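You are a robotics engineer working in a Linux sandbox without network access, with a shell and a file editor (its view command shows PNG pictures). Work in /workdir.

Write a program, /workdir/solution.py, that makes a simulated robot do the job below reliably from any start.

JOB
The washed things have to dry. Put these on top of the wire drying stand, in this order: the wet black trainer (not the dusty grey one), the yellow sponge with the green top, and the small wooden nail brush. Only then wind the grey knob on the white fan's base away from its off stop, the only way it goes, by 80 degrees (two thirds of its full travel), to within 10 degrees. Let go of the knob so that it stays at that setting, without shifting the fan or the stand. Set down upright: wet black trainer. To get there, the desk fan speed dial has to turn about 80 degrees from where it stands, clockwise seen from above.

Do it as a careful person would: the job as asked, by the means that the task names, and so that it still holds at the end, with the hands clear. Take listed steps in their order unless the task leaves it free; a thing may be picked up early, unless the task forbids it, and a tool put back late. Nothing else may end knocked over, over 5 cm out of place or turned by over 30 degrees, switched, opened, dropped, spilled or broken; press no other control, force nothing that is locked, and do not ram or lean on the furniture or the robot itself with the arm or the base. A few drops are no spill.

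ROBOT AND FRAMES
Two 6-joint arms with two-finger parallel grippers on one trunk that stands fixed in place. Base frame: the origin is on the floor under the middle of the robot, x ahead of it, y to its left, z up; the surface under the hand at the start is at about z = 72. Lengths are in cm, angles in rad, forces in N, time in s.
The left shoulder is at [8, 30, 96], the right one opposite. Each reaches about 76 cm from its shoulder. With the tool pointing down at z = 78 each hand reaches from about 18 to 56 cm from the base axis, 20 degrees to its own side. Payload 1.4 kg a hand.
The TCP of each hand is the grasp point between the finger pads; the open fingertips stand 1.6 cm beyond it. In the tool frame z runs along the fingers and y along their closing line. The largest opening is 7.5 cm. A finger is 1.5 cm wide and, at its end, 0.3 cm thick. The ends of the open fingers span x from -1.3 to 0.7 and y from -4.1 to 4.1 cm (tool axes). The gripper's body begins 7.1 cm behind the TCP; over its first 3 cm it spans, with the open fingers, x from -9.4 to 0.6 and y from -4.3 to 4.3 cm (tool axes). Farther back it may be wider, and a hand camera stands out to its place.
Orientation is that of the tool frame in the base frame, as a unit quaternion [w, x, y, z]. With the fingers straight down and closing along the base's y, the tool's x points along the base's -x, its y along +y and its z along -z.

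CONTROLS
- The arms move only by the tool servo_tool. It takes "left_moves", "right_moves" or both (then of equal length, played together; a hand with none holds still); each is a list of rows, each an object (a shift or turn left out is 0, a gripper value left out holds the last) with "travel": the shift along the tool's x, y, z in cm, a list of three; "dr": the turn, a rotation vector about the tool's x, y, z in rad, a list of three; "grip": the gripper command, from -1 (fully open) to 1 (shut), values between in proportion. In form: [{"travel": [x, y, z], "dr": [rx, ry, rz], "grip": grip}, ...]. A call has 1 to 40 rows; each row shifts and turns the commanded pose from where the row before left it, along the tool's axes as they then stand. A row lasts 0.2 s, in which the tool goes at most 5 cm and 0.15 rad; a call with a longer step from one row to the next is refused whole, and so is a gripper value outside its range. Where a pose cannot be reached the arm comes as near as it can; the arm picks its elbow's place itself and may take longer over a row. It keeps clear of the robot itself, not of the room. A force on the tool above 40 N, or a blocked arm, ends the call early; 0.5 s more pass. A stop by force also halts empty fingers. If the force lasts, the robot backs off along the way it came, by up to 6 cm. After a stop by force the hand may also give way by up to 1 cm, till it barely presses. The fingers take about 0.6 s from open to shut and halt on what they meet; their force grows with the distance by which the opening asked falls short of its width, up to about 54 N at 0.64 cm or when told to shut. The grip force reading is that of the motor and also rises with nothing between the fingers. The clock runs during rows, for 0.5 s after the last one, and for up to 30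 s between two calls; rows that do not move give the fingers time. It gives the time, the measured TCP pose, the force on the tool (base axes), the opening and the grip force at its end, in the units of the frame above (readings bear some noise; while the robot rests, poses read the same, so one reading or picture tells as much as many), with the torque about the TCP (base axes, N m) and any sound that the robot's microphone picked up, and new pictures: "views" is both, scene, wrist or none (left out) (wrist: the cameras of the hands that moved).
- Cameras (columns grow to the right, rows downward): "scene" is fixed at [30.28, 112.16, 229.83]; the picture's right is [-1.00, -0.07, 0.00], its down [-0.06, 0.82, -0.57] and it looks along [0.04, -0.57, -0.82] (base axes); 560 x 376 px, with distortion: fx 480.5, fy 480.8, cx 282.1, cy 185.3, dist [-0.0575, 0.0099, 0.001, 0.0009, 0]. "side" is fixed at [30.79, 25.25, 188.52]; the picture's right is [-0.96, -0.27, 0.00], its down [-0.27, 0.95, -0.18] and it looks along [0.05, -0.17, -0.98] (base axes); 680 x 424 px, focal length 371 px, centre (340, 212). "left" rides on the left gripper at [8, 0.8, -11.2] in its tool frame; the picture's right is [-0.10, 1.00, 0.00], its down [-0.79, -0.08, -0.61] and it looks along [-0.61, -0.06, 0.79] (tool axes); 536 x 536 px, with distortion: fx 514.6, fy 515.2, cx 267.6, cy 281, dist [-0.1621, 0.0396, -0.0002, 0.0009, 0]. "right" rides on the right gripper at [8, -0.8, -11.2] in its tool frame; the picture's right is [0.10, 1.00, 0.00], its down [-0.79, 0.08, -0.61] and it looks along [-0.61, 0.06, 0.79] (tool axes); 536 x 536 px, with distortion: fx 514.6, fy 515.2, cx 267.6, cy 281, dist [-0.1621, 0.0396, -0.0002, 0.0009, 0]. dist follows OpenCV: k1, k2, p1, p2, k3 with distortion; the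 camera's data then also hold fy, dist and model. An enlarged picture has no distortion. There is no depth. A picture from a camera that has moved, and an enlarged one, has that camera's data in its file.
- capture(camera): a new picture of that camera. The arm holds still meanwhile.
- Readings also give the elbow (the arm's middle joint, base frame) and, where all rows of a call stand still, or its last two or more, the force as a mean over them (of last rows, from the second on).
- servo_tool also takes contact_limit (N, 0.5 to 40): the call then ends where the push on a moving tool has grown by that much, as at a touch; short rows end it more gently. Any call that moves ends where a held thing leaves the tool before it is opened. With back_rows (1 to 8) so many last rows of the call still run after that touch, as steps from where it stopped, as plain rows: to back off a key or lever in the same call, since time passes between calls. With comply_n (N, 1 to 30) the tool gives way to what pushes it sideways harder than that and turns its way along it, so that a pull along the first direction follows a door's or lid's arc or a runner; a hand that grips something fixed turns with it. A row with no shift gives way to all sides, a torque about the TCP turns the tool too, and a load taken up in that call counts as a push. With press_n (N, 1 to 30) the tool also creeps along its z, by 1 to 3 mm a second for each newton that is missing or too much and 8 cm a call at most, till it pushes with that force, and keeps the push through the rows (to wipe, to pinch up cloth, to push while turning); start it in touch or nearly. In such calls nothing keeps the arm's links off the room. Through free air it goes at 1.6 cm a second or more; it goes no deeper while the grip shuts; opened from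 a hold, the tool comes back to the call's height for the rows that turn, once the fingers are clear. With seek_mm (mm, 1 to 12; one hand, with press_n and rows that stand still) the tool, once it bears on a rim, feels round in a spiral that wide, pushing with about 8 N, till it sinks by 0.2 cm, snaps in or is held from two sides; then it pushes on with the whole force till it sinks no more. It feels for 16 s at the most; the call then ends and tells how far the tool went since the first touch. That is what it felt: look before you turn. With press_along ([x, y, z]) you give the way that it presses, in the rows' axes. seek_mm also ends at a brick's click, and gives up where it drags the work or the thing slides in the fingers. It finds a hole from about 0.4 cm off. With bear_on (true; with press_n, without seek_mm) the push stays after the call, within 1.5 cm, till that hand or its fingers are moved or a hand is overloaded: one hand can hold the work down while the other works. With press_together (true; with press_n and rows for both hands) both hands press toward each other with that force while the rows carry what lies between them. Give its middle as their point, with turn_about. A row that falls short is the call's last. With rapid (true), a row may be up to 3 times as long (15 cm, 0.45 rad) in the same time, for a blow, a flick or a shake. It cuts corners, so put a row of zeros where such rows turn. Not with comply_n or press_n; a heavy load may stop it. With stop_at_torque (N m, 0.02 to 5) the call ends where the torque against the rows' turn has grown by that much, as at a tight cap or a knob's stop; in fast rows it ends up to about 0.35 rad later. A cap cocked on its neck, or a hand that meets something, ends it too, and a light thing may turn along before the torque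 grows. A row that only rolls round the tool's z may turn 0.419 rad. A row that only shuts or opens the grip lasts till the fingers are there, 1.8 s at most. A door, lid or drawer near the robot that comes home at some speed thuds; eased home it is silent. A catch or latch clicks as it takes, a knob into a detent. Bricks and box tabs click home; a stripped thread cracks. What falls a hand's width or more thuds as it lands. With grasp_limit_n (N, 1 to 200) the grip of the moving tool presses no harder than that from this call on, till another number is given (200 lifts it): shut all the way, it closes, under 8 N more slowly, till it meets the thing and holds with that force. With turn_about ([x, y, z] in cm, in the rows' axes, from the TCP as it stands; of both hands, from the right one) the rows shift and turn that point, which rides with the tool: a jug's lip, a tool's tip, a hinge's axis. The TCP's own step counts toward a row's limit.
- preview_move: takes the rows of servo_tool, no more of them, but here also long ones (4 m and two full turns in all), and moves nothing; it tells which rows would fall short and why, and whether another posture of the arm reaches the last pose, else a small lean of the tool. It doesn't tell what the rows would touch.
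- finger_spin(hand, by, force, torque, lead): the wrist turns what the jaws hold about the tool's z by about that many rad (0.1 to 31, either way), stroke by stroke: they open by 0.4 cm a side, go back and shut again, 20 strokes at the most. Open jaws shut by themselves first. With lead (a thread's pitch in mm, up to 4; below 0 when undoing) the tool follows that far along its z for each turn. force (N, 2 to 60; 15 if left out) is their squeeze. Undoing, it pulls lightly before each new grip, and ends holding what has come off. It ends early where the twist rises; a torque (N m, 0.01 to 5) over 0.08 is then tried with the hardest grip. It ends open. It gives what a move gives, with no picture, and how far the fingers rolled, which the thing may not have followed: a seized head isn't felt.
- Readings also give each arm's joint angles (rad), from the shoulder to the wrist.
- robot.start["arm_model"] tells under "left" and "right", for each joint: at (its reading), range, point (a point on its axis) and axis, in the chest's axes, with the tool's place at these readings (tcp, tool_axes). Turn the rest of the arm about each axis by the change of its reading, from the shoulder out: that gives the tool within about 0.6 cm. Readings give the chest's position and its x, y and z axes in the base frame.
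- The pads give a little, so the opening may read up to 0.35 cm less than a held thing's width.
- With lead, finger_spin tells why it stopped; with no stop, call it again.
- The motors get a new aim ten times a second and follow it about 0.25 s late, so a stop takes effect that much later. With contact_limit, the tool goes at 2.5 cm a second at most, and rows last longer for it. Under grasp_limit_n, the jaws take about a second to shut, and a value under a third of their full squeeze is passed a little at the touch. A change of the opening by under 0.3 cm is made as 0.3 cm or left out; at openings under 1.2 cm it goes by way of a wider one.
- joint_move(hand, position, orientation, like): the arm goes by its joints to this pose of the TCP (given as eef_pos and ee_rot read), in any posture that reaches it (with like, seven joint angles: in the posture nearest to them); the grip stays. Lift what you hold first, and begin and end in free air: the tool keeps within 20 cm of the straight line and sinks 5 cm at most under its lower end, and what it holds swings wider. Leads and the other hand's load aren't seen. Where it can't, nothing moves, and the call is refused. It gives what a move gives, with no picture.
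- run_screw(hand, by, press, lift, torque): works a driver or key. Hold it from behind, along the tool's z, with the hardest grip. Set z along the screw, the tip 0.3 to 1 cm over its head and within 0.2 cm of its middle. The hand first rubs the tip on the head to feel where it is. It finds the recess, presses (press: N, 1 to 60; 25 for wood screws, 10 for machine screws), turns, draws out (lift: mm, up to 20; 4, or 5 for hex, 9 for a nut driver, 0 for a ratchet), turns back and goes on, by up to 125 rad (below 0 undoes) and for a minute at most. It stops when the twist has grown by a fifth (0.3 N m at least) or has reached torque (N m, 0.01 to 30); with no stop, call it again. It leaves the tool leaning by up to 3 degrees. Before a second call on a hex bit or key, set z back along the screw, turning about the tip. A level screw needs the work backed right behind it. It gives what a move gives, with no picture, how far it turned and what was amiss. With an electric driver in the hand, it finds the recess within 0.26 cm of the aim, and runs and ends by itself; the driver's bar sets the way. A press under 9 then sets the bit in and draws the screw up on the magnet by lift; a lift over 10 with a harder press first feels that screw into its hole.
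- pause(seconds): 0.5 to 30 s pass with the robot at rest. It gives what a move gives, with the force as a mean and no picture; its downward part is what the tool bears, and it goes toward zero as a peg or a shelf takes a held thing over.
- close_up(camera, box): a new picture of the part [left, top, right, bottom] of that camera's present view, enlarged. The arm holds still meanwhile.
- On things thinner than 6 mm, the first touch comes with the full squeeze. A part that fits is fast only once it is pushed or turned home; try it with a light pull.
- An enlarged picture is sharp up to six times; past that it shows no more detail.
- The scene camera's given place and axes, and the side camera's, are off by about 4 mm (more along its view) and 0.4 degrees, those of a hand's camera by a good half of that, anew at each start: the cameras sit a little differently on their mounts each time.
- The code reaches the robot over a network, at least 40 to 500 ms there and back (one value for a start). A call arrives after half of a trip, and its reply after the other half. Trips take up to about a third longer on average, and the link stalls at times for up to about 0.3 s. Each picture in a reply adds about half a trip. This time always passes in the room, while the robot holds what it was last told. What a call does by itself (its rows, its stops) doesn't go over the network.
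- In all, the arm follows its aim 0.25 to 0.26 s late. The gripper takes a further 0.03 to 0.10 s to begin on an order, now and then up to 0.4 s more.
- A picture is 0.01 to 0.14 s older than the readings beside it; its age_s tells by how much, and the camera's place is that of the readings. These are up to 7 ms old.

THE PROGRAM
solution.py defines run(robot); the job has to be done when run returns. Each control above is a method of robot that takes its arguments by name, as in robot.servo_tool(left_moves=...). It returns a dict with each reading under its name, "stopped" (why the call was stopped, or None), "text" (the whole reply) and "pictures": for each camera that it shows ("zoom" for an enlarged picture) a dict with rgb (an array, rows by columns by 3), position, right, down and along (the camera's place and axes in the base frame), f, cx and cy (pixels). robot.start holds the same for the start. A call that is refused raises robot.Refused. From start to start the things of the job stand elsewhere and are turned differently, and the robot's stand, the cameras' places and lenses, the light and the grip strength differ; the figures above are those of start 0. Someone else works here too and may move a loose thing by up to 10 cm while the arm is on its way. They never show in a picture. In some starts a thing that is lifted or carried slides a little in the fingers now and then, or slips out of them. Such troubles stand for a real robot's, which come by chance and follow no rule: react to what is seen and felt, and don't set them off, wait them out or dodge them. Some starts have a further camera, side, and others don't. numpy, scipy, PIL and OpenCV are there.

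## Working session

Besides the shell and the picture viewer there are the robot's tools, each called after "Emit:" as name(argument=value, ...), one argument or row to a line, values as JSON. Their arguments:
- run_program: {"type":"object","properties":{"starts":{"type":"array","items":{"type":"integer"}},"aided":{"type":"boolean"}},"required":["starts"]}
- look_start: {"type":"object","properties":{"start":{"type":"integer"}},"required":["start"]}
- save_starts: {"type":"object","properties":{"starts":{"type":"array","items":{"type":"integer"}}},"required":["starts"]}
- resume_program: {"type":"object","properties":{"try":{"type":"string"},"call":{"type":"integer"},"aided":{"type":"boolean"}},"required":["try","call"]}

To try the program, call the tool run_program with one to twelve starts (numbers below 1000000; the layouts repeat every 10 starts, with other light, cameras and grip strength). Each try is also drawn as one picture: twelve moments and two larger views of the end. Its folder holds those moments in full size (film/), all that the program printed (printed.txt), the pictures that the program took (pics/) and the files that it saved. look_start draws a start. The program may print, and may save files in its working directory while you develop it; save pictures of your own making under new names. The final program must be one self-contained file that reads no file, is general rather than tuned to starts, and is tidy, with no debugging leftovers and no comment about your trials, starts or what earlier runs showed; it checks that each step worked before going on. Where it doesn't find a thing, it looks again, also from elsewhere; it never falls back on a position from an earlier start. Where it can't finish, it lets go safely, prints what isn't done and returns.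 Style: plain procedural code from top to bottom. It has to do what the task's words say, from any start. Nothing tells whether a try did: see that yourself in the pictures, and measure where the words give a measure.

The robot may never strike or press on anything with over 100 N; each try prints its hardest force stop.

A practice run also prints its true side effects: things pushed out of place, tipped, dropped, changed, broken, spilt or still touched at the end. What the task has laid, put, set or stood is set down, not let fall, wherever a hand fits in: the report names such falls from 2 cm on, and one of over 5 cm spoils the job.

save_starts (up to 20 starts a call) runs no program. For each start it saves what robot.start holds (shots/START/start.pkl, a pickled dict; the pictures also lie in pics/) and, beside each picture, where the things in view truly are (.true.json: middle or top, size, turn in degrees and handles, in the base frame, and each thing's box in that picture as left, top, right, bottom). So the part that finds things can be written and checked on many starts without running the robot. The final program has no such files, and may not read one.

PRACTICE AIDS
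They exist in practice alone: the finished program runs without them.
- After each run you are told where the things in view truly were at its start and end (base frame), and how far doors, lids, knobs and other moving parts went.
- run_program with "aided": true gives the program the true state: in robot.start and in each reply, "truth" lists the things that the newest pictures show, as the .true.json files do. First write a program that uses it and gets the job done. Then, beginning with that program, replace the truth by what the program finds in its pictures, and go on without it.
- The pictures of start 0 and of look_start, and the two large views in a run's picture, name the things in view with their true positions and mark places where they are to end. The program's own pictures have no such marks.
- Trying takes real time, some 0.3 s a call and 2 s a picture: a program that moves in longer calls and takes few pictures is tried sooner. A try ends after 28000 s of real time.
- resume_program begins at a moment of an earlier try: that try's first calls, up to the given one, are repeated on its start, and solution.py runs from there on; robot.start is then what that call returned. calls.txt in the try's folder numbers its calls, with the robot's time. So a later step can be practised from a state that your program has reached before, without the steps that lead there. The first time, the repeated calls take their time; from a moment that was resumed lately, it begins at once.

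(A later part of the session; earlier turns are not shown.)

```bash
cd /workdir && ls && wc -l src/*.py && cat src/1_head.py
```

```text
base.py
build.sh
calib0.py
calib1.py
dv.py
exp.py
fit_trainer.py
kn.sh
lg.sh
mc.py
mc2.py
mc3.py
o1.txt
o2.txt
ov.py
pics
runs
sheet.py
shots
sl.py
sm.sh
solution.py
src
src_v14
src_v20
start0
sub.py
t1.py
t10.py
t11.py
t12.py
t13.py
t14.py
t15.py
t16.py
t17.py
t18.py
t19.py
t2.py
t20.py
t3.py
t4.py
t5.py
t6.py
t7.py
t8.py
t9.py
tones.pkl
trainer_fit.pkl
v
x_knob.py
x_noside.py
x_roll.py
  118 src/1_head.py
  140 src/2_shapes.py
  300 src/3_vision.py
  266 src/4_plan.py
  163 src/5_motion.py
  275 src/6_job.py
   69 src/dev.py
 1331 total
"""Put the wet trainer, the sponge and the nail brush on the drying stand, then set the fan's knob.

Lengths are in cm and angles in rad. Things are found by fitting simple solid models to the
pictures: roughly with the fixed cameras, then finely with the camera of the hand that is to
take them. A thing's "place" is a 4 x 4 matrix. A hand's pose is a "station": x, y, z, heading,
sideways roll and forward lean of the fingers.
"""
from itertools import product
from types import SimpleNamespace

import cv2
import numpy as np
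from scipy.optimize import minimize
from scipy.spatial import ConvexHull
from scipy.spatial.transform import Rotation

DEG = np.pi / 180
UP = np.array([0.0, 0.0, 1.0])
TABLE_Z = 72.0
STAND_Z = TABLE_Z + 12.8
OPEN, KNOB_OPENING = 7.5, 5.4
THINGS = ["trainer", "sponge", "brush"]
SHOULDERS = {"left": np.array([6.0, 30.0, 96.0]), "right": np.array([6.0, -30.0, 96.0])}
PARKED = {"left": np.array([21, 33, 100, 10 * DEG, 0, 15 * DEG]),
          "right": np.array([21, -33, 100, -10 * DEG, 0, 15 * DEG])}


class Unfinished(Exception):
    """The job cannot be carried on."""


# ---------------------------------------------------------------- geometry

def unit(angle):
    return np.stack([np.cos(angle), np.sin(angle), 0 * angle], -1)


def wrap(angle, period=2 * np.pi):
    return (angle + period / 2) % period - period / 2


def dot(a, b):
    return (a * b).sum(-1)


def turn(vector):
    return cv2.Rodrigues(np.asarray(vector, float))[0]


def bearing(vector):
    return np.arctan2(vector[..., 1], vector[..., 0])


def place_at(position, axes):
    place = np.eye(4)
    place[:3, :3], place[:3, 3] = axes, position
    return place


def apply(place, points):
    return np.asarray(points) @ place[:3, :3].T + place[:3, 3]


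def nudged(place, shift, spin, pivot):
    """The place turned by a rotation vector about the pivot, and shifted."""
    axes = turn(spin)
    return place_at(pivot + shift - axes @ pivot, axes) @ place


def tool_axes(stations):
    angles = np.asarray(stations)[..., 3:] * [1, 1, -1] + [0, 0, np.pi]
    return Rotation.from_euler("ZXY", angles).as_matrix()


def tool_place(station):
    return place_at(station[:3], tool_axes(station))


def station_of(place):
    heading, roll, pitch = Rotation.from_matrix(place[:3, :3]).as_euler("ZXY")
    return np.array([*place[:3, 3], heading, roll, wrap(np.pi - pitch)])


def raised(stations, height):
    return stations + np.array([0, 0, height, 0, 0, 0])


def backed(grip, height):
    """Above a grip in the plane of the fingers, and drawn back so that their camera sees it."""
    heading, roll, lean = grip[3:]
    back = 1.6 * max(0, height - LOW) * np.tan(lean) * unit(heading)
    aside = height * np.tan(roll) * unit(heading + np.pi / 2)
    return raised(grip, height) - [*(back + aside), 0, 0, 0]


def distance(a, b):
    """How far apart two stations are; a turn counts by what it does 25 cm away."""
    return max(np.linalg.norm((b - a)[:3]), 25 * np.linalg.norm((b - a)[3:]))


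def route(stations, step):
    """Stations along the straight legs between the given ones, about step cm apart."""
    path = [stations[0]]
    for a, b in zip(stations, stations[1:]):
        path.extend(np.linspace(a, b, int(distance(a, b) / step) + 2)[1:])


def climb(score, steps, trials):
    """Maximise score, starting from zero with these step sizes; return the argument and value."""
    ways = np.diag(np.array(steps, float))[np.flatnonzero(steps)]
    start = np.zeros(len(ways))
    best = minimize(lambda x: -score(x @ ways), start, method="Nelder-Mead",
                    options={"initial_simplex": np.vstack([start, np.eye(len(ways))]),
                             "maxfev": trials, "xatol": 0.02, "fatol": np.inf})
    return best.x @ ways, -best.fun
```

```bash
cd /workdir && cat src/5_motion.py
```

```text
# ---------------------------------------------------------------- moving and looking

FAIR, GOOD = 0.35, 0.5  # Qualities of a fit: enough to go by, and enough to stop searching.


def call(world, control, **arguments):
    reply = getattr(world.robot, control)(**arguments)
    if "time_s" in reply:
        world.readings = reply
    return reply


def station(world, hand):
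    w, x, y, z = world.readings[hand + "_ee_rot"]
    axes = Rotation.from_quat([x, y, z, w]).as_matrix()
    return station_of(place_at(world.readings[hand + "_eef_pos"], axes))


def follow(world, hand, stations, step, **options):
    """Give the hand the steps between these stations; return why it was stopped, if it was."""
    path = route(stations, step)
    axes = tool_axes(path)
    rows = [{"travel": (shift @ a).tolist(), "dr": Rotation.from_matrix(a.T @ b).as_rotvec().tolist()}
            for shift, a, b in zip(np.diff(path[:, :3], axis=0), axes, axes[1:])]
    for first in range(0, len(rows), 40):
        reply = call(world, "servo_tool", **{hand + "_moves": rows[first:first + 40]}, **options)
        if reply["stopped"]:
            return reply["stopped"]
    return None


def move(world, hand, goals, step=3.0, **options):
    return follow(world, hand, [station(world, hand), *goals], step, **options)


def reach(world, hand, goals, step=3.0, slack=0.3, **options):
    """Move, then take up what the soft joints have left undone."""
    stopped = move(world, hand, goals, step, **options)
    for _ in range(2):
        error = goals[-1] - station(world, hand)
        if stopped or max(np.linalg.norm(error[:3]), 12 * np.linalg.norm(error[3:])) < slack:
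            break
        stopped = move(world, hand, goals[-1:], 1.0, **options)
    return stopped


def set_fingers(world, hand, opening, **options):
    """Open or shut the fingers; return the opening that they come to."""
    row = {"grip": float(np.clip(1 - 2 * opening / OPEN, -1, 1))}
    return call(world, "servo_tool", **{hand + "_moves": [row]}, **options)[hand + "_grip_width"]


def press_down(world, hand, seconds):
    """Let the hand sink till it, or what it holds, bears lightly on something."""
    down = (-UP @ tool_axes(station(world, hand))).tolist()
    rows = [{"travel": [0, 0, 0]}] * round(5 * seconds)
    return call(world, "servo_tool", **{hand + "_moves": rows}, press_n=3, press_along=down)["stopped"]


def travel(world, hand, goal, slack=0.25, without=()):
    """Go to a station along a clear path; return whether the hand got there."""
    balls = hand_balls(world.readings[hand + "_grip_width"])
    if world.held:
        balls = np.vstack([balls, load_balls(world.held, SAG[world.held.name])])
    path = plan_path(world, hand, goal, balls, without)
    if path is None or reach(world, hand, path, 2.0 if world.held else 3.0, slack):
        return False
    return np.linalg.norm((station(world, hand) - goal)[:3]) < 1.5 + slack


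def park(world, but=None):
    for hand, goal in PARKED.items():
        if hand != but and np.linalg.norm((station(world, hand) - goal)[:3]) > 4:
            travel(world, hand, goal, slack=3)


def snap(world, camera, centre=None, radius=None):
    """A picture from this camera, enlarged around a ball if one is given; None if out of view."""
    if centre is None:
        return call(world, "capture", camera=camera)["pictures"][camera]
    whole = snap(world, camera) if camera in SHOULDERS else world.robot.start["pictures"][camera]
    pixels = project(whole, centre + radius * np.vstack([np.eye(3), -np.eye(3)]))
    size = whole["rgb"].shape[1::-1]
    low, high = np.clip([pixels.min(0), pixels.max(0)], 0, size).astype(int)
    if (high - low).min() < 16:
        return None
    box = [*low.tolist(), *high.tolist()]
    return call(world, "close_up", camera=camera, box=box)["pictures"]["zoom"]


def fixed_pictures(world, *ball):
    return [snap(world, camera, *ball) for camera in world.robot.start["pictures"]
            if camera not in SHOULDERS]


def outlooks(world, near, fixed):
    """Pictures from the fixed cameras, then from the hands all over the table, nearest first."""
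    park(world)
    if fixed:
        yield fixed_pictures(world)
    points = sorted(block([31, 50], [-32, -11, 11, 33], [TABLE_Z]),
                    key=lambda point: np.linalg.norm(point - near))
    for point in [near, *points]:
        hand, at = plan_outlook(world, point) or (None, None)
        if hand:
            park(world, but=hand)
            set_fingers(world, hand, OPEN)
            if travel(world, hand, at, slack=3):
                yield [snap(world, hand)]


def find(world, names, fixed=True):
    """Locate these things anew, looking from one place after another till each is seen well."""
    known = [middle_of(name, world.places[name]) for name in names if name in world.places]
    qualities = dict.fromkeys(names, FAIR)
    for pictures in outlooks(world, known[0] if known else np.array([35, -15, TABLE_Z]), fixed):
        for name in names:
            if qualities[name] < GOOD:
                place, quality = search(world, pictures, name)
                if quality > qualities[name]:
                    world.places[name], qualities[name] = place, quality
        if min(qualities.values()) >= GOOD:
            break
    park(world)
    for name in names:
        if qualities[name] == FAIR:
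            raise Unfinished(f"the {name} was not found")
    if fixed and "trainer" in names:
        # The fixed cameras tell best where it lies lengthwise, if they see it at all.
        look_again(world, "trainer")


def look_again(world, name, hand=None, steps=(1.5, 1.5, 0, 0, 0, 0.15), least=FAIR):
    """Fit a thing near its last place, with a hand's camera or else with the fixed ones.

    If it is seen, note its place and return how far off it was; if not, return infinity.
    """
    old, model = world.places[name], name
    if hand and name == "trainer":
        # From so close only the collar shows, and it hardly tells how far off it is.
        model, steps, least = "collar", (0.9, 0.8, 0.05, 0, 0, 0), least - 0.1
    ball = middle_of(name, old), VIEW_RADII[name]
    pictures = [snap(world, hand)] if hand else fixed_pictures(world, *ball)
    place, quality = fit_near(world, model, old, pictures, steps)
    if quality < least:
        return np.inf
    world.places[name] = place
    return shifted_by(name, old, place)


def check_on(world, name):
    """Whether a thing has stayed where it was, as far as the fixed cameras can tell."""
    old = world.places[name]
    pictures = fixed_pictures(world, middle_of(name, old), VIEW_RADII[name])
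    place, quality = fit_near(world, name, old, pictures, (2.5, 2.5, 0, 0, 0, 0.1))
    if name in THINGS and quality and quality < FAIR:
        place, quality = search(world, fixed_pictures(world), name)
    if quality < GOOD + 0.1 or shifted_by(name, old, place) < 1.5:
        return True
    world.places[name] = place
    return False
```

```bash
cd /workdir && cat src/6_job.py
```

```text
# ---------------------------------------------------------------- the three things

SQUEEZE = {"trainer": 200, "sponge": 8, "brush": 25}
ALONG_TOP = (0.4, 0.7, 0, 0, 0, 0.05)  # Steps of a fit from close by that keeps a thing's height.


def withdraw(world, hand):
    at = station(world, hand)
    move(world, hand, [backed(at, LOW), backed(at, HOVER)], 1.2)


def still_held(world):
    """Whether the thing is still between the fingers; if it is gone, note where it was lost."""
    held = world.held
    if world.readings[held.hand + "_grip_width"] > 0.28 * held.width:
        return True
    world.places[held.name] = tool_place(station(world, held.hand)) @ held.in_hand
    world.places[held.name][2, 3] = TABLE_Z
    world.held = None
    return False


def come_down(world, grip, doubt):
    """Bring the open fingers round the thing, looking on the way; return the station reached.

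    Return None if the thing isn't seen within doubt (cm) of its place, or the hand is held up.
    """
    name, hand, target = grip.name, grip.hand, grip.station
    on_thing = np.linalg.inv(world.places[name]) @ tool_place(target)
    set_fingers(world, hand, OPEN)
    if not travel(world, hand, backed(target, HOVER), slack=0.8):
        return None
    for height, steps in ((HOVER, (1, 1, 0.6, 0, 0, 0.1)), (LOW, ALONG_TOP)):
        if height == LOW:
            move(world, hand, [backed(target, LOW + 0.6)], 1.0)
            move(world, hand, [backed(target, LOW)], 1.0)
        if look_again(world, name, hand, steps) > doubt:
            return None
        target = station_of(world.places[name] @ on_thing)
        swing = 0.07 * max(grip.clear, 0.7)
        target[2] = grip.station[2] + np.clip(target[2] - grip.station[2], -0.6, 0.9)
        target[3] = grip.station[3] + np.clip(wrap(target[3] - grip.station[3]), -swing, swing)
    set_fingers(world, hand, grip.opening)
    # Each short step down takes up the sideways lag that the joints' friction left in the last.
    for height in (4.4, 3.7, 3.1, 1.6, 0.3, 0):
        move(world, hand, [backed(target, height)], 0.8, contact_limit=14)
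        if np.linalg.norm((station(world, hand) - backed(target, height))[:3]) > 1.5:
            world.handled.add(name)
            return None
    # The fingers hide the trainer's collar now, and a camera that leans far lies too low to tell.
    in_sight = name != "trainer" and target[5] < 38 * DEG
    if in_sight and look_again(world, name, hand, (0.3, 0.3, 0, 0, 0, 0), 0.12) == np.inf:
        return None
    return target


def let_go(world):
    held = world.held
    world.places[held.name] = tool_place(station(world, held.hand)) @ held.in_hand
    set_fingers(world, held.hand, release_opening(held))
    world.held = None
    withdraw(world, held.hand)


def pick_up(world, grip, misses):
    """Take the thing and lift it a little; return whether it is held."""
    name, hand = grip.name, grip.hand
    target = come_down(world, grip, min(2.4 + 0.6 * misses, 3.5) if name == "trainer" else 3.5)
    if target is not None:
        width = set_fingers(world, hand, 0, grasp_limit_n=min(20, SQUEEZE[name]))
        if width > 0.3:
            world.handled.add(name)
        if SQUEEZE[name] > 20:
            width = set_fingers(world, hand, 0, grasp_limit_n=SQUEEZE[name])
        if 0.55 * grip.width < width < grip.width + 0.9:
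            world.held = grip
            del world.places[name]
            reach(world, hand, [backed(target, LOW)], 1.0, slack=1.0)
            if still_held(world):
                thinned = world.readings[hand + "_grip_width"] < 0.75 * width
                if name != "trainer" or not thinned or misses > 2:
                    return True
                # The collar has slid down to the fingertips: put it back and take it anew.
                press_down(world, hand, 4.4)
                let_go(world)
                return False
        set_fingers(world, hand, grip.opening)
    world.failed[hand].append(grip.station)
    withdraw(world, hand)
    return False


def set_on_stand(world, spot):
    """Carry the held thing over its spot and set it down by feel; return whether that was done."""
    held = world.held
    height = SAG[held.name] + 3.7
    for _ in range(4):
        arrived = travel(world, held.hand, raised(spot.station, height), slack=0.8)
        if not still_held(world):
            return False
        if check_on(world, "stand") and arrived:
            press_down(world, held.hand, 1.5 + height / 1.6)
            if not still_held(world):
                return False
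            if -2.5 < station(world, held.hand)[2] - spot.station[2] < height - 1:
                let_go(world)
                world.places[held.name] = spot.place
                return True
            move(world, held.hand, [raised(spot.station, height + 1.5)], 1.0)
        spot = plan_spot(world, [held])
        if not spot:
            break
    raise Unfinished(f"no clear spot on the stand was reached with the {held.name}")


def is_on_stand(world, name):
    place = world.places[name]
    middle = middle_of(name, place)
    return (middle[2] > STAND_Z and stand_margin(world, middle) > 1
            and (name != "trainer" or place[2, 2] > 0.9))


def put_on_stand(world, name):
    """Go on till the thing has been set down on the stand and is seen to lie there."""
    misses = 0
    for _ in range(8):
        grips = clear_grips(world, name)
        spot = grips and plan_spot(world, grips)
        if not spot:
            raise Unfinished(f"the {name} cannot be reached")
        if pick_up(world, spot.grip, misses) and set_on_stand(world, spot):
            # Seen from the fixed cameras, the trainer may hide the small things.
            seen = name != "trainer" and look_again(world, name, spot.grip.hand, ALONG_TOP) < 3.5
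            park(world)
            if look_again(world, name) == np.inf and not seen:
                find(world, [name])
            if is_on_stand(world, name):
                return
        else:
            misses += 1
            if misses > 2:
                world.handled.add(name)
            find(world, [name], fixed=misses % 3 != 0)
    raise Unfinished(f"the {name} did not stay in the hand or on the stand")


# ---------------------------------------------------------------- the knob

def look_at_fan(world, outlook):
    """Go to an outlook before the knob and fit the fan's foot; return how far off it was."""
    fan = world.places["fan"]
    if not travel(world, "right", knob_station(fan, *outlook), slack=0.6):
        raise Unfinished("the knob cannot be reached")
    place, quality = fit_near(world, "foot", fan, [snap(world, "right")], (1, 1, 1.5, 0.04, 0.04, 0.1))
    if quality < (FAIR if outlook == KNOB_NEAR else GOOD):
        return np.inf
    world.places["fan"] = place
    return np.linalg.norm(apply(place, KNOB) - apply(fan, KNOB))


def read_knob(world, expected):
    """The knob's angle in degrees, clockwise from pointing at the fan's stem."""
    for _ in range(4):
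        moved = look_at_fan(world, KNOB_FAR)
        if moved == np.inf:
            find(world, ["fan"])
        if moved > 2.5:
            continue
        fan = world.places["fan"]
        guesses = [fan @ place_at(KNOB, turn(-UP * (expected + off) * DEG)) for off in (0, -25, 25, -50)]
        centre = middle_of("knob", guesses[0])
        view = make_view(world, snap(world, "right", centre, 4), centre, VIEW_RADII["knob"], 400)
        knob, quality = fit(world, [view], "knob", guesses, (0.3, 0.3, 0.6, 0, 0, 0.2))
        if quality > GOOD:
            return -bearing((np.linalg.inv(fan) @ knob)[:3, 0]) / DEG
    raise Unfinished("the knob's setting cannot be seen")


def sight_knob(world, angle):
    """See the knob and the fingertips in one picture, which cancels the camera's own error.

    Return the fan's place as the hand has to take it, or None if the knob isn't there.
    """
    fan, tool = world.places["fan"], tool_place(station(world, "right"))
    guess = fan @ place_at(KNOB, turn(-UP * angle * DEG))
    centre = middle_of("knob", guess)
    view = make_view(world, snap(world, "right", centre, 5.5), centre, 4.4, 400)
    view.valid[:] = True
    knob, _ = fit(world, [view], "profile", [guess], (0.3, 0.3, 0.4, 0, 0, 0))
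    fingers, _ = fit(world, [view], "fingers", [tool], (0.25, 0.25, 0.25, 0, 0, 0))
    log('   sight',((knob - guess - fingers + tool)[:3, 3]@fan[:3,:3]).round(2),'dark %.2f'%grade_of(view, ["dark"])[paint(view, "profile", knob) > 0].mean()) #DEV
    if grade_of(view, ["dark"])[paint(view, "profile", knob) > 0].mean() < 0.2:
        return None
    return place_at((knob - guess - fingers + tool)[:3, 3], np.eye(3)) @ fan


def wind_knob(world, angle, goal):
    """Turn the knob from one angle to about another.

    The fan's cage hangs over the knob, so the hand comes in low and turns it in short strokes.
    """
    hand, gap = "right", obstacles(world, without=("fan",))

    def at(pose, swing):
        return knob_station(world.places["fan"], *pose, swing)

    def clearance(swing):
        stations = np.array([at(KNOB_GRIP, swing), at(KNOB_ENTRY, swing)])
        return min(2.0, room(gap, hand, stations, hand_balls(KNOB_OPENING))) - abs(swing) / 30

    middle = max((0, 4, -4), key=lambda swing: min(clearance(swing - 10), clearance(swing + 10)))
    entry = max((middle, middle + 8, middle - 8), key=clearance)
    strokes = int(np.ceil(abs(goal - angle) / 21))
    sweep = (goal - angle) / strokes + np.sign(goal - angle)  # The soft joints lose a little of it.
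    set_fingers(world, hand, KNOB_OPENING)
    fan = None if reach(world, hand, [at(KNOB_ENTRY, entry)], 1.2) else sight_knob(world, angle)
    if fan is not None:
        world.places["fan"] = fan
        stroke = [at(KNOB_GRIP, middle + share * sweep) for share in np.linspace(0.5, -0.5, 5)]
        stopped = reach(world, hand, [at(KNOB_ABOVE, entry), stroke[0]], 0.5)
        for left in reversed(range(strokes)):
            if stopped or not 2.5 < set_fingers(world, hand, 0, grasp_limit_n=7) < 3.7:
                break
            stopped = follow(world, hand, stroke, 0.7)
            set_fingers(world, hand, KNOB_OPENING)
            if left and not stopped:
                stopped = follow(world, hand, stroke[::-1], 1.0)
                if np.linalg.norm((station(world, hand) - stroke[0])[:3]) > 0.4:
                    stopped = move(world, hand, stroke[:1], 0.5)
        set_fingers(world, hand, KNOB_OPENING)
        move(world, hand, [at(KNOB_ABOVE, entry), at(KNOB_ENTRY, entry)], 0.8)
    move(world, hand, [at(KNOB_NEAR, 0)], 1.2)
    set_fingers(world, hand, OPEN)


def set_knob(world, by):
    set_fingers(world, "right", OPEN)
    angle = read_knob(world, 0)
    goal = angle + by
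    for tolerance in (5, 5, 5, 6, 7, 7):
        if not 1.5 < look_at_fan(world, KNOB_NEAR) < np.inf:
            wind_knob(world, angle, goal)
        angle = read_knob(world, goal)
        if abs(goal - angle) < tolerance:
            return
    raise Unfinished(f"the knob stands {abs(goal - angle):.0f} degrees off its setting")


# ---------------------------------------------------------------- the job

def run(robot):
    world = SimpleNamespace(robot=robot, readings=robot.start, places={}, held=None,
                            handled=set(), failed={hand: [] for hand in SHOULDERS})
    to_do = [f"{name} on the stand" for name in THINGS] + ["knob set"]
    try:
        for hand in PARKED:
            move(world, hand, [raised(station(world, hand), 7), PARKED[hand]])
        find(world, ["fan", "stand", *THINGS])
        for name in THINGS:
            put_on_stand(world, name)
            to_do.pop(0)
        for name in THINGS:
            if not check_on(world, name) and not is_on_stand(world, name):
                to_do.insert(0, f"{name} on the stand")
                put_on_stand(world, name)
                to_do.pop(0)
        set_knob(world, 80)
        print("Done: trainer, sponge and brush are on the stand, and the knob is set.")
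    except (Unfinished, robot.Refused) as reason:
        print(f"Not done: {', '.join(to_do)} ({reason}).")
    if world.held:
        for _ in range(3):
            press_down(world, world.held.hand, 6)
        let_go(world)
    park(world)
```

```bash
cd /workdir && cat src/2_shapes.py src/3_vision.py
```

```text
# ---------------------------------------------------------------- models
# A model is a list of convex parts, each with a colour. Its origin is the middle of its foot.

def block(xs, ys, zs):
    return np.array(list(product(xs, ys, zs)), float)


def rounded(length, width, radius, zs):
    corners = block([radius - length / 2, length / 2 - radius],
                    [radius - width / 2, width / 2 - radius], zs)
    rim = radius * unit(np.arange(12) * 30 * DEG)
    points = (corners[:, None] + rim).reshape(-1, 3)
    return points[ConvexHull(points).vertices]


def lathe(centre, axis, *sections):
    """A solid of revolution about the x (0) or z (2) axis, from (offset, radius) sections."""
    circle = np.roll(unit(np.arange(16) * 22.5 * DEG), axis + 1, 1)
    return np.vstack([centre + np.eye(3)[axis] * at + radius * circle for at, radius in sections])


def trainer_model():
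    # From heel to toe: x, the sole's two edges, the upper's height and its two edges.
    ribs = [(-11.4, -0.9, 0.5, 8.6, -0.3, 0.1), (-10.0, -2.9, 3.0, 8.5, -2.0, 1.6),
            (-7.0, -3.5, 3.5, 7.8, -2.7, 2.6), (-3.5, -3.4, 3.3, 8.0, -2.4, 2.0),
            (-0.5, -3.6, 3.2, 8.8, -2.3, 2.1), (3.0, -4.6, 4.4, 7.1, -1.7, 1.9),
            (6.0, -4.5, 4.7, 5.5, -2.5, 3.1), (9.5, -3.5, 4.2, 5.2, -1.4, 2.5),
            (12.0, -1.9, 3.0, 3.9, -1.0, 2.4), (13.2, 0.2, 1.2, 3.0, -0.3, 0.8)]
    sole, upper = [], []
    for x, right, left, height, top_right, top_left in ribs:
        spring = np.interp(x, [6, 13], [0, 1.1])
        sole.append(block([x], [right, left], [spring, spring + 2]))
        upper.append(np.vstack([block([x], [right, left], [spring + 2]),
                                block([x], [top_right, top_left], [height])]))
    spans = [(0, 3), (2, 5), (4, 10)]
    opening = rounded(8.6, 4.4, 2.1, [7.9, 8.0]) + [-5.8, 0, 0]
    return ([("white", np.vstack(sole[a:b])) for a, b in spans]
            + [("charcoal", np.vstack(upper[a:b])) for a, b in spans] + [("black", opening)])


def finger_parts(opening):
    """The two fingers, in tool axes."""
    # From tip to root: the span along x, the thickness and z.
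    ribs = [((-0.5, 0.7), 0.2, 1.35), ((-2.8, 0.75), 0.65, -1.5), ((-9.4, 0.6), 2.7, -5.3)]
    sections = [block(xs, [opening / 2, opening / 2 + thick], [z]) for xs, thick, z in ribs]
    return [np.vstack(sections[i:i + 2]) * [1, side, 1] for i in (0, 1) for side in (1, -1)]


STAND_HALF = np.array([15.3, 12.8])
KNOB = np.array([-6.0, 0, 0])  # The fan faces along its own -x; the knob is at the front.
MODELS = {
    "trainer": trainer_model(),
    "sponge": [("yellow", rounded(9, 6, 0.6, [0, 2.4])), ("green", rounded(9, 6, 0.6, [2.4, 3.2]))],
    "brush": [("bristle", rounded(8.4, 2.8, 1.0, [0, 1.5])),
              ("wood", rounded(9.5, 3.6, 1.3, [1.5, 3.3]))],
    "stand": [("wires", block([-15.3, 15.3], [-12.8, 12.8], [12.6]))]
    + [("rod", block([x - 0.25, x + 0.25], [-12.8, 12.8], [12.4, 12.8])) for x in (-15, 15)]
    + [("rod", block([-15.3, 15.3], [y - 0.25, y + 0.25], [12.4, 12.8])) for y in (-12.5, 12.5)],
    "fan": [("casing", lathe([0, 0, 26.5], 0, (2, 5.5), (8, 5.3), (11.5, 4))),
            ("cage", lathe([0, 0, 26.5], 0, (-7.5, 5), (-6, 11), (-3.15, 13.4), (1.5, 8))),
            ("blades", lathe([0, 0, 26.5], 0, (-4.2, 10.5), (-2, 10.5))),
            ("white", lathe([0, 0, 0], 2, (0, 10.2), (1.1, 10.2), (3.6, 3))),
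            ("white", lathe(KNOB, 2, (1, 3.3), (3.6, 3.3))),
            ("white", lathe([0.5, 0, 0], 2, (3, 1.7), (13, 1.7))),
            ("spot", lathe(KNOB, 2, (3.6, 1.6), (5.05, 1.5)))],
    "knob": [("grey", lathe([0, 0, 0], 2, (3.6, 1.58), (4.88, 1.45), (5.03, 1.31))),
             ("grey", np.vstack([block([-1.4, 1.4], [-0.39, 0.39], [5.0, 5.97]),
                                 block([-1.34, 1.34], [-0.33, 0.33], [6.03])])),
             ("pointer", block([0.57, 1.41], [-0.1, 0.1], [6.17, 6.24]))],
}
MODELS["foot"] = MODELS["fan"][3:]
MODELS["profile"] = [("dark", part) for _, part in MODELS["knob"][:2]]
MODELS["fingers"] = [("dark", part) for part in finger_parts(KNOB_OPENING)]
MODELS["collar"] = [(colour, part * [1, 1, 1.15]) for colour, part in MODELS["trainer"]
                    if part[:, 0].max() < 0]
CORNERS = {name: np.vstack([part for _, part in model]) for name, model in MODELS.items()}
PALM = block([-9.4, 0.6], [-6.4, 6.4], [-9.5, -5.3])
TRUNK = block([-9, 15.5], [-42, 42], [83, 89.3])


def middle_of(name, place):
    return apply(place, (CORNERS[name].min(0) + CORNERS[name].max(0)) / 2)


def shifted_by(name, old, new):
    return np.linalg.norm(apply(new, CORNERS[name]) - apply(old, CORNERS[name]), axis=1).max()


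def resting(name, point, heading, roll):
    """The place of a thing that lies on this point, rolled about its long axis."""
    axes = turn(UP * heading) @ turn([roll, 0, 0])
    if not roll:
        return place_at(point, axes)
    corners = CORNERS[name] @ axes.T
    middle = middle_of(name, place_at(0, axes))
    return place_at(point - np.array([*middle[:2], corners[:, 2].min()]), axes)


def stand_margin(world, point):
    """How far inside the edge of the stand's top this point lies, seen from above."""
    return (STAND_HALF - abs(apply(np.linalg.inv(world.places["stand"]), point)[..., :2])).min(-1)


def hand_balls(opening):
    """Balls (x, y, z, radius in tool axes) that stand in for the hand; the first six are tips."""
    finger = [(-0.3, 0.2, 1.1, 0.5), (-0.3, 0.5, -1.0, 0.8), (-2.2, 0.5, -1.3, 0.8),
              (-0.6, 0.9, -3.6, 1.2), (-4.6, 0.9, -3.6, 1.2), (-0.8, 1.2, -6.0, 1.5),
              (-8.0, 1.2, -6.2, 1.5)]
    balls = [(x, side * (opening / 2 + y), z, r) for x, y, z, r in finger for side in (1, -1)]
    balls += [(x, y, -8.8, 2.0) for x in (-7.6, -4.4, -1.2) for y in (-3.2, 0, 3.2)]
    balls += [(-4.4, 0, -12.5, 3.4), (-4.4, 0, -17, 3.8), (1.5, 0, -14.5, 1.0),
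              (4.8, 0, -12.9, 1.0), (8, 0, -11.2, 1.7)]
    return np.array(balls)


def arm_posture(hand, stations):
    """Balls for the arm's links at these stations, and the reach (cm) that it has to spare."""
    upper, fore = 26.39, 25.23
    axes = tool_axes(stations)
    wrist = stations[:, :3] - axes @ [4.44, 0, 16.61]
    swing = bearing(wrist - SHOULDERS[hand])
    out, across = unit(swing), unit(swing + np.pi / 2)
    pitch = np.arctan2(dot(axes[..., 2], out), axes[:, 2, 2]) % (2 * np.pi)
    link = np.sin(pitch)[:, None] * out + np.cos(pitch)[:, None] * UP
    back = np.cross(across, link)
    roll = np.arctan2(dot(axes[..., 0], np.cross(axes[..., 2], back)), dot(axes[..., 0], back))
    shoulder, joint = SHOULDERS[hand] + 2 * out, wrist - 7.41 * link
    ahead, above = dot(joint - shoulder, out), (joint - shoulder)[:, 2]
    span = np.hypot(ahead, above)
    bend = np.arccos(np.clip((span ** 2 - upper ** 2 - fore ** 2) / (2 * upper * fore), -1, 1))
    lift = np.arctan2(ahead, above) - np.arctan2(fore * np.sin(bend), upper + fore * np.cos(bend))
    elbow = shoulder + upper * (np.sin(lift)[:, None] * out + np.cos(lift)[:, None] * UP)
    leeway = np.min([1.536 - abs(pitch - lift - bend - 0.241), 2.06 - abs(roll), 2.81 - bend,
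                     1.536 + lift, 1.4 - abs(np.arcsin(dot(axes[..., 2], across))),
                     2.9 - abs(stations[:, 3])], 0)
    links = [wrist - 6.5 * back, wrist, *np.linspace(joint, elbow, 6),
             *np.linspace(elbow, shoulder, 6)[1:], shoulder - 4 * UP]
    return np.stack(links, 1), np.minimum(upper + fore - span, 15 * leeway)


# ---------------------------------------------------------------- seeing

COLOURS = ["table", "white", "charcoal", "black", "yellow", "green", "bristle", "wood", "wires",
           "rod", "casing", "cage", "blades", "spot", "grey", "pointer", "dark"]
KEY_COLOURS = {"trainer": ["charcoal"], "sponge": ["green", "yellow"], "brush": ["wood"],
               "stand": ["wires"], "fan": ["white"], "foot": ["white"], "knob": ["grey"],
               "collar": ["charcoal"], "profile": ["dark"], "fingers": ["dark"]}
KEY_HEIGHTS = {"trainer": 5, "sponge": 3, "brush": 3, "stand": 12.6, "fan": 1.5}
HEADINGS = {"trainer": range(0, 360, 45), "sponge": range(0, 180, 45), "brush": range(0, 180, 45),
            "stand": range(0, 180, 45), "fan": range(-120, 121, 20)}
RESTING_ROLLS = {"trainer": (0, 100, -100), "sponge": (0, 180, 90, -90), "brush": (0, 180, 90, -90)}
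PART_OF = {"foot": "fan", "knob": "fan", "profile": "fan", "fingers": "fan", "collar": "trainer"}
FAINT = ["bristle", "casing", "cage", "blades"]
RANGE = (20, 76), (-48, 62)
VIEW_RADII = {"trainer": 24, "sponge": 14, "brush": 14, "stand": 32, "fan": 32, "foot": 14, "knob": 2.8,
              "collar": 10}


def project(picture, points):
    """Where points lie in a picture, lens distortion included."""
    offset = points - picture["position"]
    depth = np.maximum(offset @ picture["along"], 1e-3)
    x, y = offset @ picture["right"] / depth, offset @ picture["down"] / depth
    k1, k2, p1, p2, k3 = picture.get("dist", np.zeros(5))
    r2 = np.minimum(x * x + y * y, 1.2)
    gain = 1 + r2 * (k1 + r2 * (k2 + r2 * k3))
    x, y = (x * gain + 2 * p1 * x * y + p2 * (r2 + 2 * x * x),
            y * gain + 2 * p2 * x * y + p1 * (r2 + 2 * y * y))
    return np.stack([picture["cx"] + picture["f"] * x,
                     picture["cy"] + picture.get("fy", picture["f"]) * y], -1)


def fill(view, image, points, value):
    """Paint the outline of a convex solid into an image of this view."""
    seen = (points - view.position) @ view.lens
    pixels = (16 * seen[:, :2] / np.maximum(seen[:, 2:], 1.0)).astype(np.int32)
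    if seen[:, 2].max() > 1:
        cv2.fillConvexPoly(image, cv2.convexHull(pixels), value, shift=4)


def ground(view, height):
    """The point at this height that each pixel of the view looks at."""
    reach = (height - view.position[2]) / np.minimum(view.rays[..., 2:], -1e-3)
    return view.position + view.rays * reach


def within(points, xs, ys):
    x, y = points[..., 0], points[..., 1]
    return (x > xs[0]) & (x < xs[1]) & (y > ys[0]) & (y < ys[1])


def disc(radius):
    return cv2.getStructuringElement(cv2.MORPH_ELLIPSE, (2 * max(1, round(radius)) + 1,) * 2)


def hull_of(mask):
    """The convex hull of a mask, less its specks."""
    hull = cv2.morphologyEx(np.uint8(mask), cv2.MORPH_OPEN, disc(4))
    return cv2.fillConvexPoly(hull, cv2.convexHull(cv2.findNonZero(hull)), 1) if hull.any() else hull


def robot_mask(world, view):
    mask = np.zeros(view.rays.shape[:2], np.uint8)
    for hand in SHOULDERS:
        at, opening = station(world, hand), world.readings[hand + "_grip_width"]
        if np.linalg.norm(at[:3] - view.position) < 15:
            own = np.zeros_like(mask)
            for part in [PALM, *finger_parts(opening)]:
                fill(view, own, apply(tool_place(at), part), 1)
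            mask |= cv2.dilate(own, disc(0.018 * view.focal))
            continue
        balls = hand_balls(opening)
        centres = np.vstack([apply(tool_place(at), balls[:, :3]), arm_posture(hand, at[None])[0][0]])
        radii = np.pad(balls[:, 3] + 1.3, (0, len(centres) - len(balls)), constant_values=5.5)
        for centre, radius in zip(centres, radii):
            if (centre - view.position) @ view.axes[2] > 10:
                fill(view, mask, centre + radius * unit(np.arange(12) * 30 * DEG) @ view.axes, 1)
    if world.held:
        carried = tool_place(station(world, world.held.hand)) @ world.held.in_hand
        fill(view, mask, apply(carried, 1.2 * CORNERS[world.held.name]), 1)
    if ((TRUNK - view.position) @ view.axes[2]).min() > 10:
        fill(view, mask, TRUNK, 1)
    return mask


def things_mask(world, view, names):
    mask = np.zeros(view.valid.shape, np.uint8)
    for name in names:
        if (world.places[name][:3, 3] - view.position) @ view.axes[2] > 5:
            for _, part in MODELS[name]:
                fill(view, mask, apply(world.places[name], part), 1)
    return cv2.dilate(mask, disc(0.6 * view.scale)) > 0


def grade_colours(world, view, rgb):
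    """For each colour, how much each pixel looks like it (-1 to 1), judged against the table."""
    def above(value, limit, width):
        return np.clip((value - limit) / width, -1, 1)

    def every(*grades):
        return np.min(grades, 0)

    logs = np.log(cv2.GaussianBlur(rgb, (0, 0), 0.8) + 6)
    tones = np.dstack([logs[..., 0] - logs[..., 1], logs[..., 2] - logs[..., 1], logs[..., 1]])
    bare = view.valid & within(ground(view, TABLE_Z), (24, 75), (-42, 70))
    bare &= ~things_mask(world, view, world.places.keys() - {"stand"})
    samples = tones[bare if bare.sum() > 200 else view.valid]
    pinkness = samples[:, 0] + samples[:, 1]
    reference = np.median(samples[pinkness >= np.percentile(pinkness, 45)], 0)
    red, blue, light = np.moveaxis(tones - reference, -1, 0)

    pink = red + blue + 0.08 * light
    table = every(above(pink, -0.17, 0.06), above(blue, -0.15, 0.07), above(-red, -0.25, 0.1))
    white = every(above(light, 0.45, 0.2), above(-red, 0.05, 0.05), above(blue, -0.2, 0.08))
    wood = every(above(light, 0.15, 0.2), above(-blue, 0.13, 0.08),
                 above(blue, -0.5, 0.1), above(red + 0.2 * light, -0.15, 0.08))
    wood = np.minimum(wood, 0.25 + hull_of(view.valid & (table > 0.5)))  # The room has wood, too.
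    sharp = np.log(rgb[..., 1] + 6)
    thin = cv2.morphologyEx(sharp, cv2.MORPH_TOPHAT, disc(0.6 * view.scale))
    mesh = cv2.morphologyEx(thin, cv2.MORPH_CLOSE, disc(1.1 * view.scale))
    mesh = np.log(cv2.morphologyEx(mesh, cv2.MORPH_OPEN, disc(1.1 * view.scale)) + 0.02)
    wires = above(mesh - np.percentile(mesh[view.valid], 35), 0.5, 0.3)
    spot = cv2.morphologyEx(light, cv2.MORPH_BLACKHAT, disc(2.3 * view.scale))
    sky = cv2.dilate(above(blue - red, 0.42, 0.1), disc(1.0 * view.scale))
    shade = np.log(rgb.max(-1) + 6)
    view.light = light
    view.tones = tones - reference #DEV
    view.reference = reference #DEV
    return {
        "table": table,
        "white": white,
        "charcoal": every(above(-pink, 0.17, 0.06), above(-light, -0.5, 0.15),
                          above(red, -0.46, 0.06), above(blue, -0.24, 0.06)),
        "black": above(-light, 1.15, 0.4),
        "yellow": every(above(-blue, 0.3, 0.12), above(-pink, 0.35, 0.12), above(red, -0.4, 0.1)),
        "green": every(above(-red, 0.36, 0.12), above(-blue, 0.12, 0.08)),
        "bristle": 0.3 * above(-light, 0.4, 0.25),
        "wood": wood,
        "wires": wires,
        "rod": wires + 3 * above(thin, 0.3, 0.3) + 2,
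        "casing": 0.3 * white,
        "cage": 0.1 * np.maximum(wires, white),
        "blades": 0.1 * np.maximum(wires, white) + 0.4 * (sky + 1),
        "spot": 4 * every(above(spot, 0.42, 0.2), above(light + spot, 0.5, 0.2)) + 3,
        "grey": above(-light, -np.percentile(light[view.valid], [4, 55]).mean(), 0.15),
        "pointer": 0 * light,
        "dark": above(cv2.GaussianBlur(shade, (0, 0), 0.4 * view.scale), shade, 0.2),
    }


def make_view(world, picture, centre, radius, size=220):
    """Re-aim a picture at a ball of this radius, undistorted, with the robot masked out."""
    position = np.array(picture["position"], float)
    distance = np.linalg.norm(centre - position)
    along = (centre - position) / distance
    right = np.cross(picture["down"], along)
    right /= np.linalg.norm(right)
    axes = np.array([right, np.cross(along, right), along])
    scale, middle = size / 2 / radius, (size - 1) / 2
    focal = scale * distance
    rows, columns = (np.mgrid[:size, :size] - middle) / focal
    view = SimpleNamespace(position=position, axes=axes, scale=scale, focal=focal,
                           lens=axes.T @ [[focal, 0, 0], [0, focal, 0], [middle, middle, 1]],
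                           rays=np.dstack([columns, rows, np.ones_like(rows)]) @ axes)
    pixels = project(picture, position + view.rays).astype(np.float32)
    height, width = picture["rgb"].shape[:2]
    view.valid = within(pixels, (1, width - 2), (1, height - 2)) & (robot_mask(world, view) == 0)
    if view.valid.sum() < 500:
        return None
    smooth = cv2.GaussianBlur(picture["rgb"].astype(np.float32), (0, 0), 0.4 * picture["f"] / focal)
    view.rgb = cv2.remap(smooth, pixels, None, cv2.INTER_LINEAR, borderMode=cv2.BORDER_REPLICATE)
    grades = grade_colours(world, view, view.rgb)
    view.grades = np.array([0 * view.light] + [grades[colour] for colour in COLOURS], np.float32)
    return view


def grade_of(view, colours):
    return view.grades[[1 + COLOURS.index(colour) for colour in colours]].max(0)


def visible(world, view, name, place):
    """The pixels in which neither the robot nor another known thing stands before this one."""
    def stands_before(other):
        if other == "stand":
            return place[2, 3] < STAND_Z - 4
        offset = (world.places[other] - place)[:3, 3]
        return name == "stand" or offset @ (view.position - place[:3, 3]) > 0

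    others = world.places.keys() - {PART_OF.get(name, name)}
    return view.valid & ~things_mask(world, view, filter(stands_before, others))


def paint(view, name, place):
    """An image that holds, for each pixel, the colour of the model's part seen there."""
    labels = np.zeros(view.valid.shape, np.uint8)
    from_above = (view.position - place[:3, 3]) @ place[:3, 2] > 0
    for colour, part in MODELS[name][::1 if from_above else -1]:
        fill(view, labels, apply(place, part), 1 + COLOURS.index(colour))
    return labels


def fit(world, views, name, guesses, steps):
    """Move each guessed place until the model covers its colours; return the best and its quality.

    The quality (up to 1) tells how well the thing stands out from what lies around it.
    """
    views = list(filter(None, views))
    if not views:
        return guesses[0], 0.0
    masks = [visible(world, view, name, guesses[0]) for view in views]
    grades = [(view.grades * mask).ravel() for view, mask in zip(views, masks)]
    pixels = np.arange(masks[0].size)
    steps = np.array(steps, float)

    def changed(guess, change):
        # Shifts go along the thing's own axes or, if all three are free, along those of the view.
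        ways = views[0].axes if steps[:3].all() else turn(-UP * bearing(guess[:3, 0]))
        return nudged(guess, change[:3] @ ways, change[3:], middle_of(name, guess))

    def cover(guess, change):
        if (abs(change) > 4 * steps).any():
            return -1e9
        place = changed(guess, change)
        return sum(grade[paint(view, name, place).ravel() * np.intp(len(pixels)) + pixels].sum()
                   for view, grade in zip(views, grades))

    def settle(guess, change, share, trials):
        more, value = climb(lambda x: cover(guess, change + x), share * steps, trials)
        return value, guess, change + more

    found = [(0, guess, np.zeros(6)) for guess in guesses]
    for keep, share, trials in ((None, 1, 35), (3, -0.7, 100), (1, 0.4, 400), (1, -0.3, 400)):
        found = sorted((settle(*start, share, trials) for _, *start in found[:keep]),
                       key=lambda result: -result[0])
    place = changed(*found[0][1:])
    inner, outer, shown = [], [], 0.0
    for view, mask in zip(views, masks):
        labels = paint(view, name, place)
        body = ~np.isin(labels, [0] + [1 + COLOURS.index(colour) for colour in FAINT])
        ring = (cv2.dilate(np.uint8(body), disc(2 * view.scale)) > 0) & (labels == 0) & mask
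        inner.append(np.take_along_axis(view.grades, labels[None], 0)[0][body & mask])
        outer.append((grade_of(view, ["table"]) - grade_of(view, KEY_COLOURS[name]))[ring] / 2)
        shown = max(shown, len(inner[-1]) / max(1, body.sum()))
    inner, outer = np.concatenate(inner), np.concatenate(outer)
    if shown < 0.25 or len(outer) < 50:
        return place, 0.0
    return place, (inner.clip(-1, 1).mean() + outer.mean()) / 2


def fit_near(world, name, place, pictures, steps):
    """Fit a thing close to a given place."""
    views = [make_view(world, picture, middle_of(name, place), VIEW_RADII[name])
             for picture in pictures if picture]
    return fit(world, views, name, [place], steps)


def hunches(view, name, height, count):
    """The likeliest points for the thing's middle, at this height, within the arms' range."""
    points = ground(view, height)
    grade = grade_of(view, KEY_COLOURS[name]) * view.valid
    width = 0.17 * np.ptp(CORNERS[name][:, 1]) * view.scale
    around = (grade_of(view, ["table"]) - grade) * view.valid
    heat = cv2.GaussianBlur(grade, (0, 0), width) + 0.4 * cv2.GaussianBlur(around, (0, 0), 3 * width)
    heat[~(view.valid & within(points, *RANGE))] = -9
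    for _ in range(count):
        peak = np.unravel_index(heat.argmax(), heat.shape)
        if heat[peak] > 0:
            yield points[peak]
        heat[np.linalg.norm(points - points[peak], axis=-1) < 0.45 * VIEW_RADII[name]] = -9


def search(world, pictures, name):
    """Look for a thing in these pictures: turned any way, upright or not, on table or stand."""
    wide = []
    for picture in pictures:
        distance = np.linalg.norm(picture["position"] - [48, 0, TABLE_Z])
        wide.append(make_view(world, picture, picture["position"] + distance * picture["along"],
                              distance * min(0.65, picture["cx"] / picture["f"]), 440))
    supports = [TABLE_Z, STAND_Z] if name in world.handled else [TABLE_Z]
    rolls = RESTING_ROLLS[name] if name in world.handled else [0]
    best = (None, 0.0)
    for support in supports:
        points = []
        for view in filter(None, wide):
            for point in hunches(view, name, support + KEY_HEIGHTS[name], 4):
                if all(np.linalg.norm(point - other) > 4 for other in points):
                    points.append(point)
        for point in points:
            if support == STAND_Z and stand_margin(world, point) < -3:
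                continue
            centre = point + UP * 14 * (name == "fan")
            views = [make_view(world, picture, centre, VIEW_RADII[name]) for picture in pictures]
            guesses = [resting(name, [*point[:2], support], heading * DEG, roll * DEG)
                       for heading in HEADINGS[name] for roll in rolls]
            place, quality = fit(world, views, name, guesses, [2, 2, 0, 0, 0, 0.3])
            if quality > best[1] and within(place[:3, 3], *RANGE):
                best = place, quality
    return best
```

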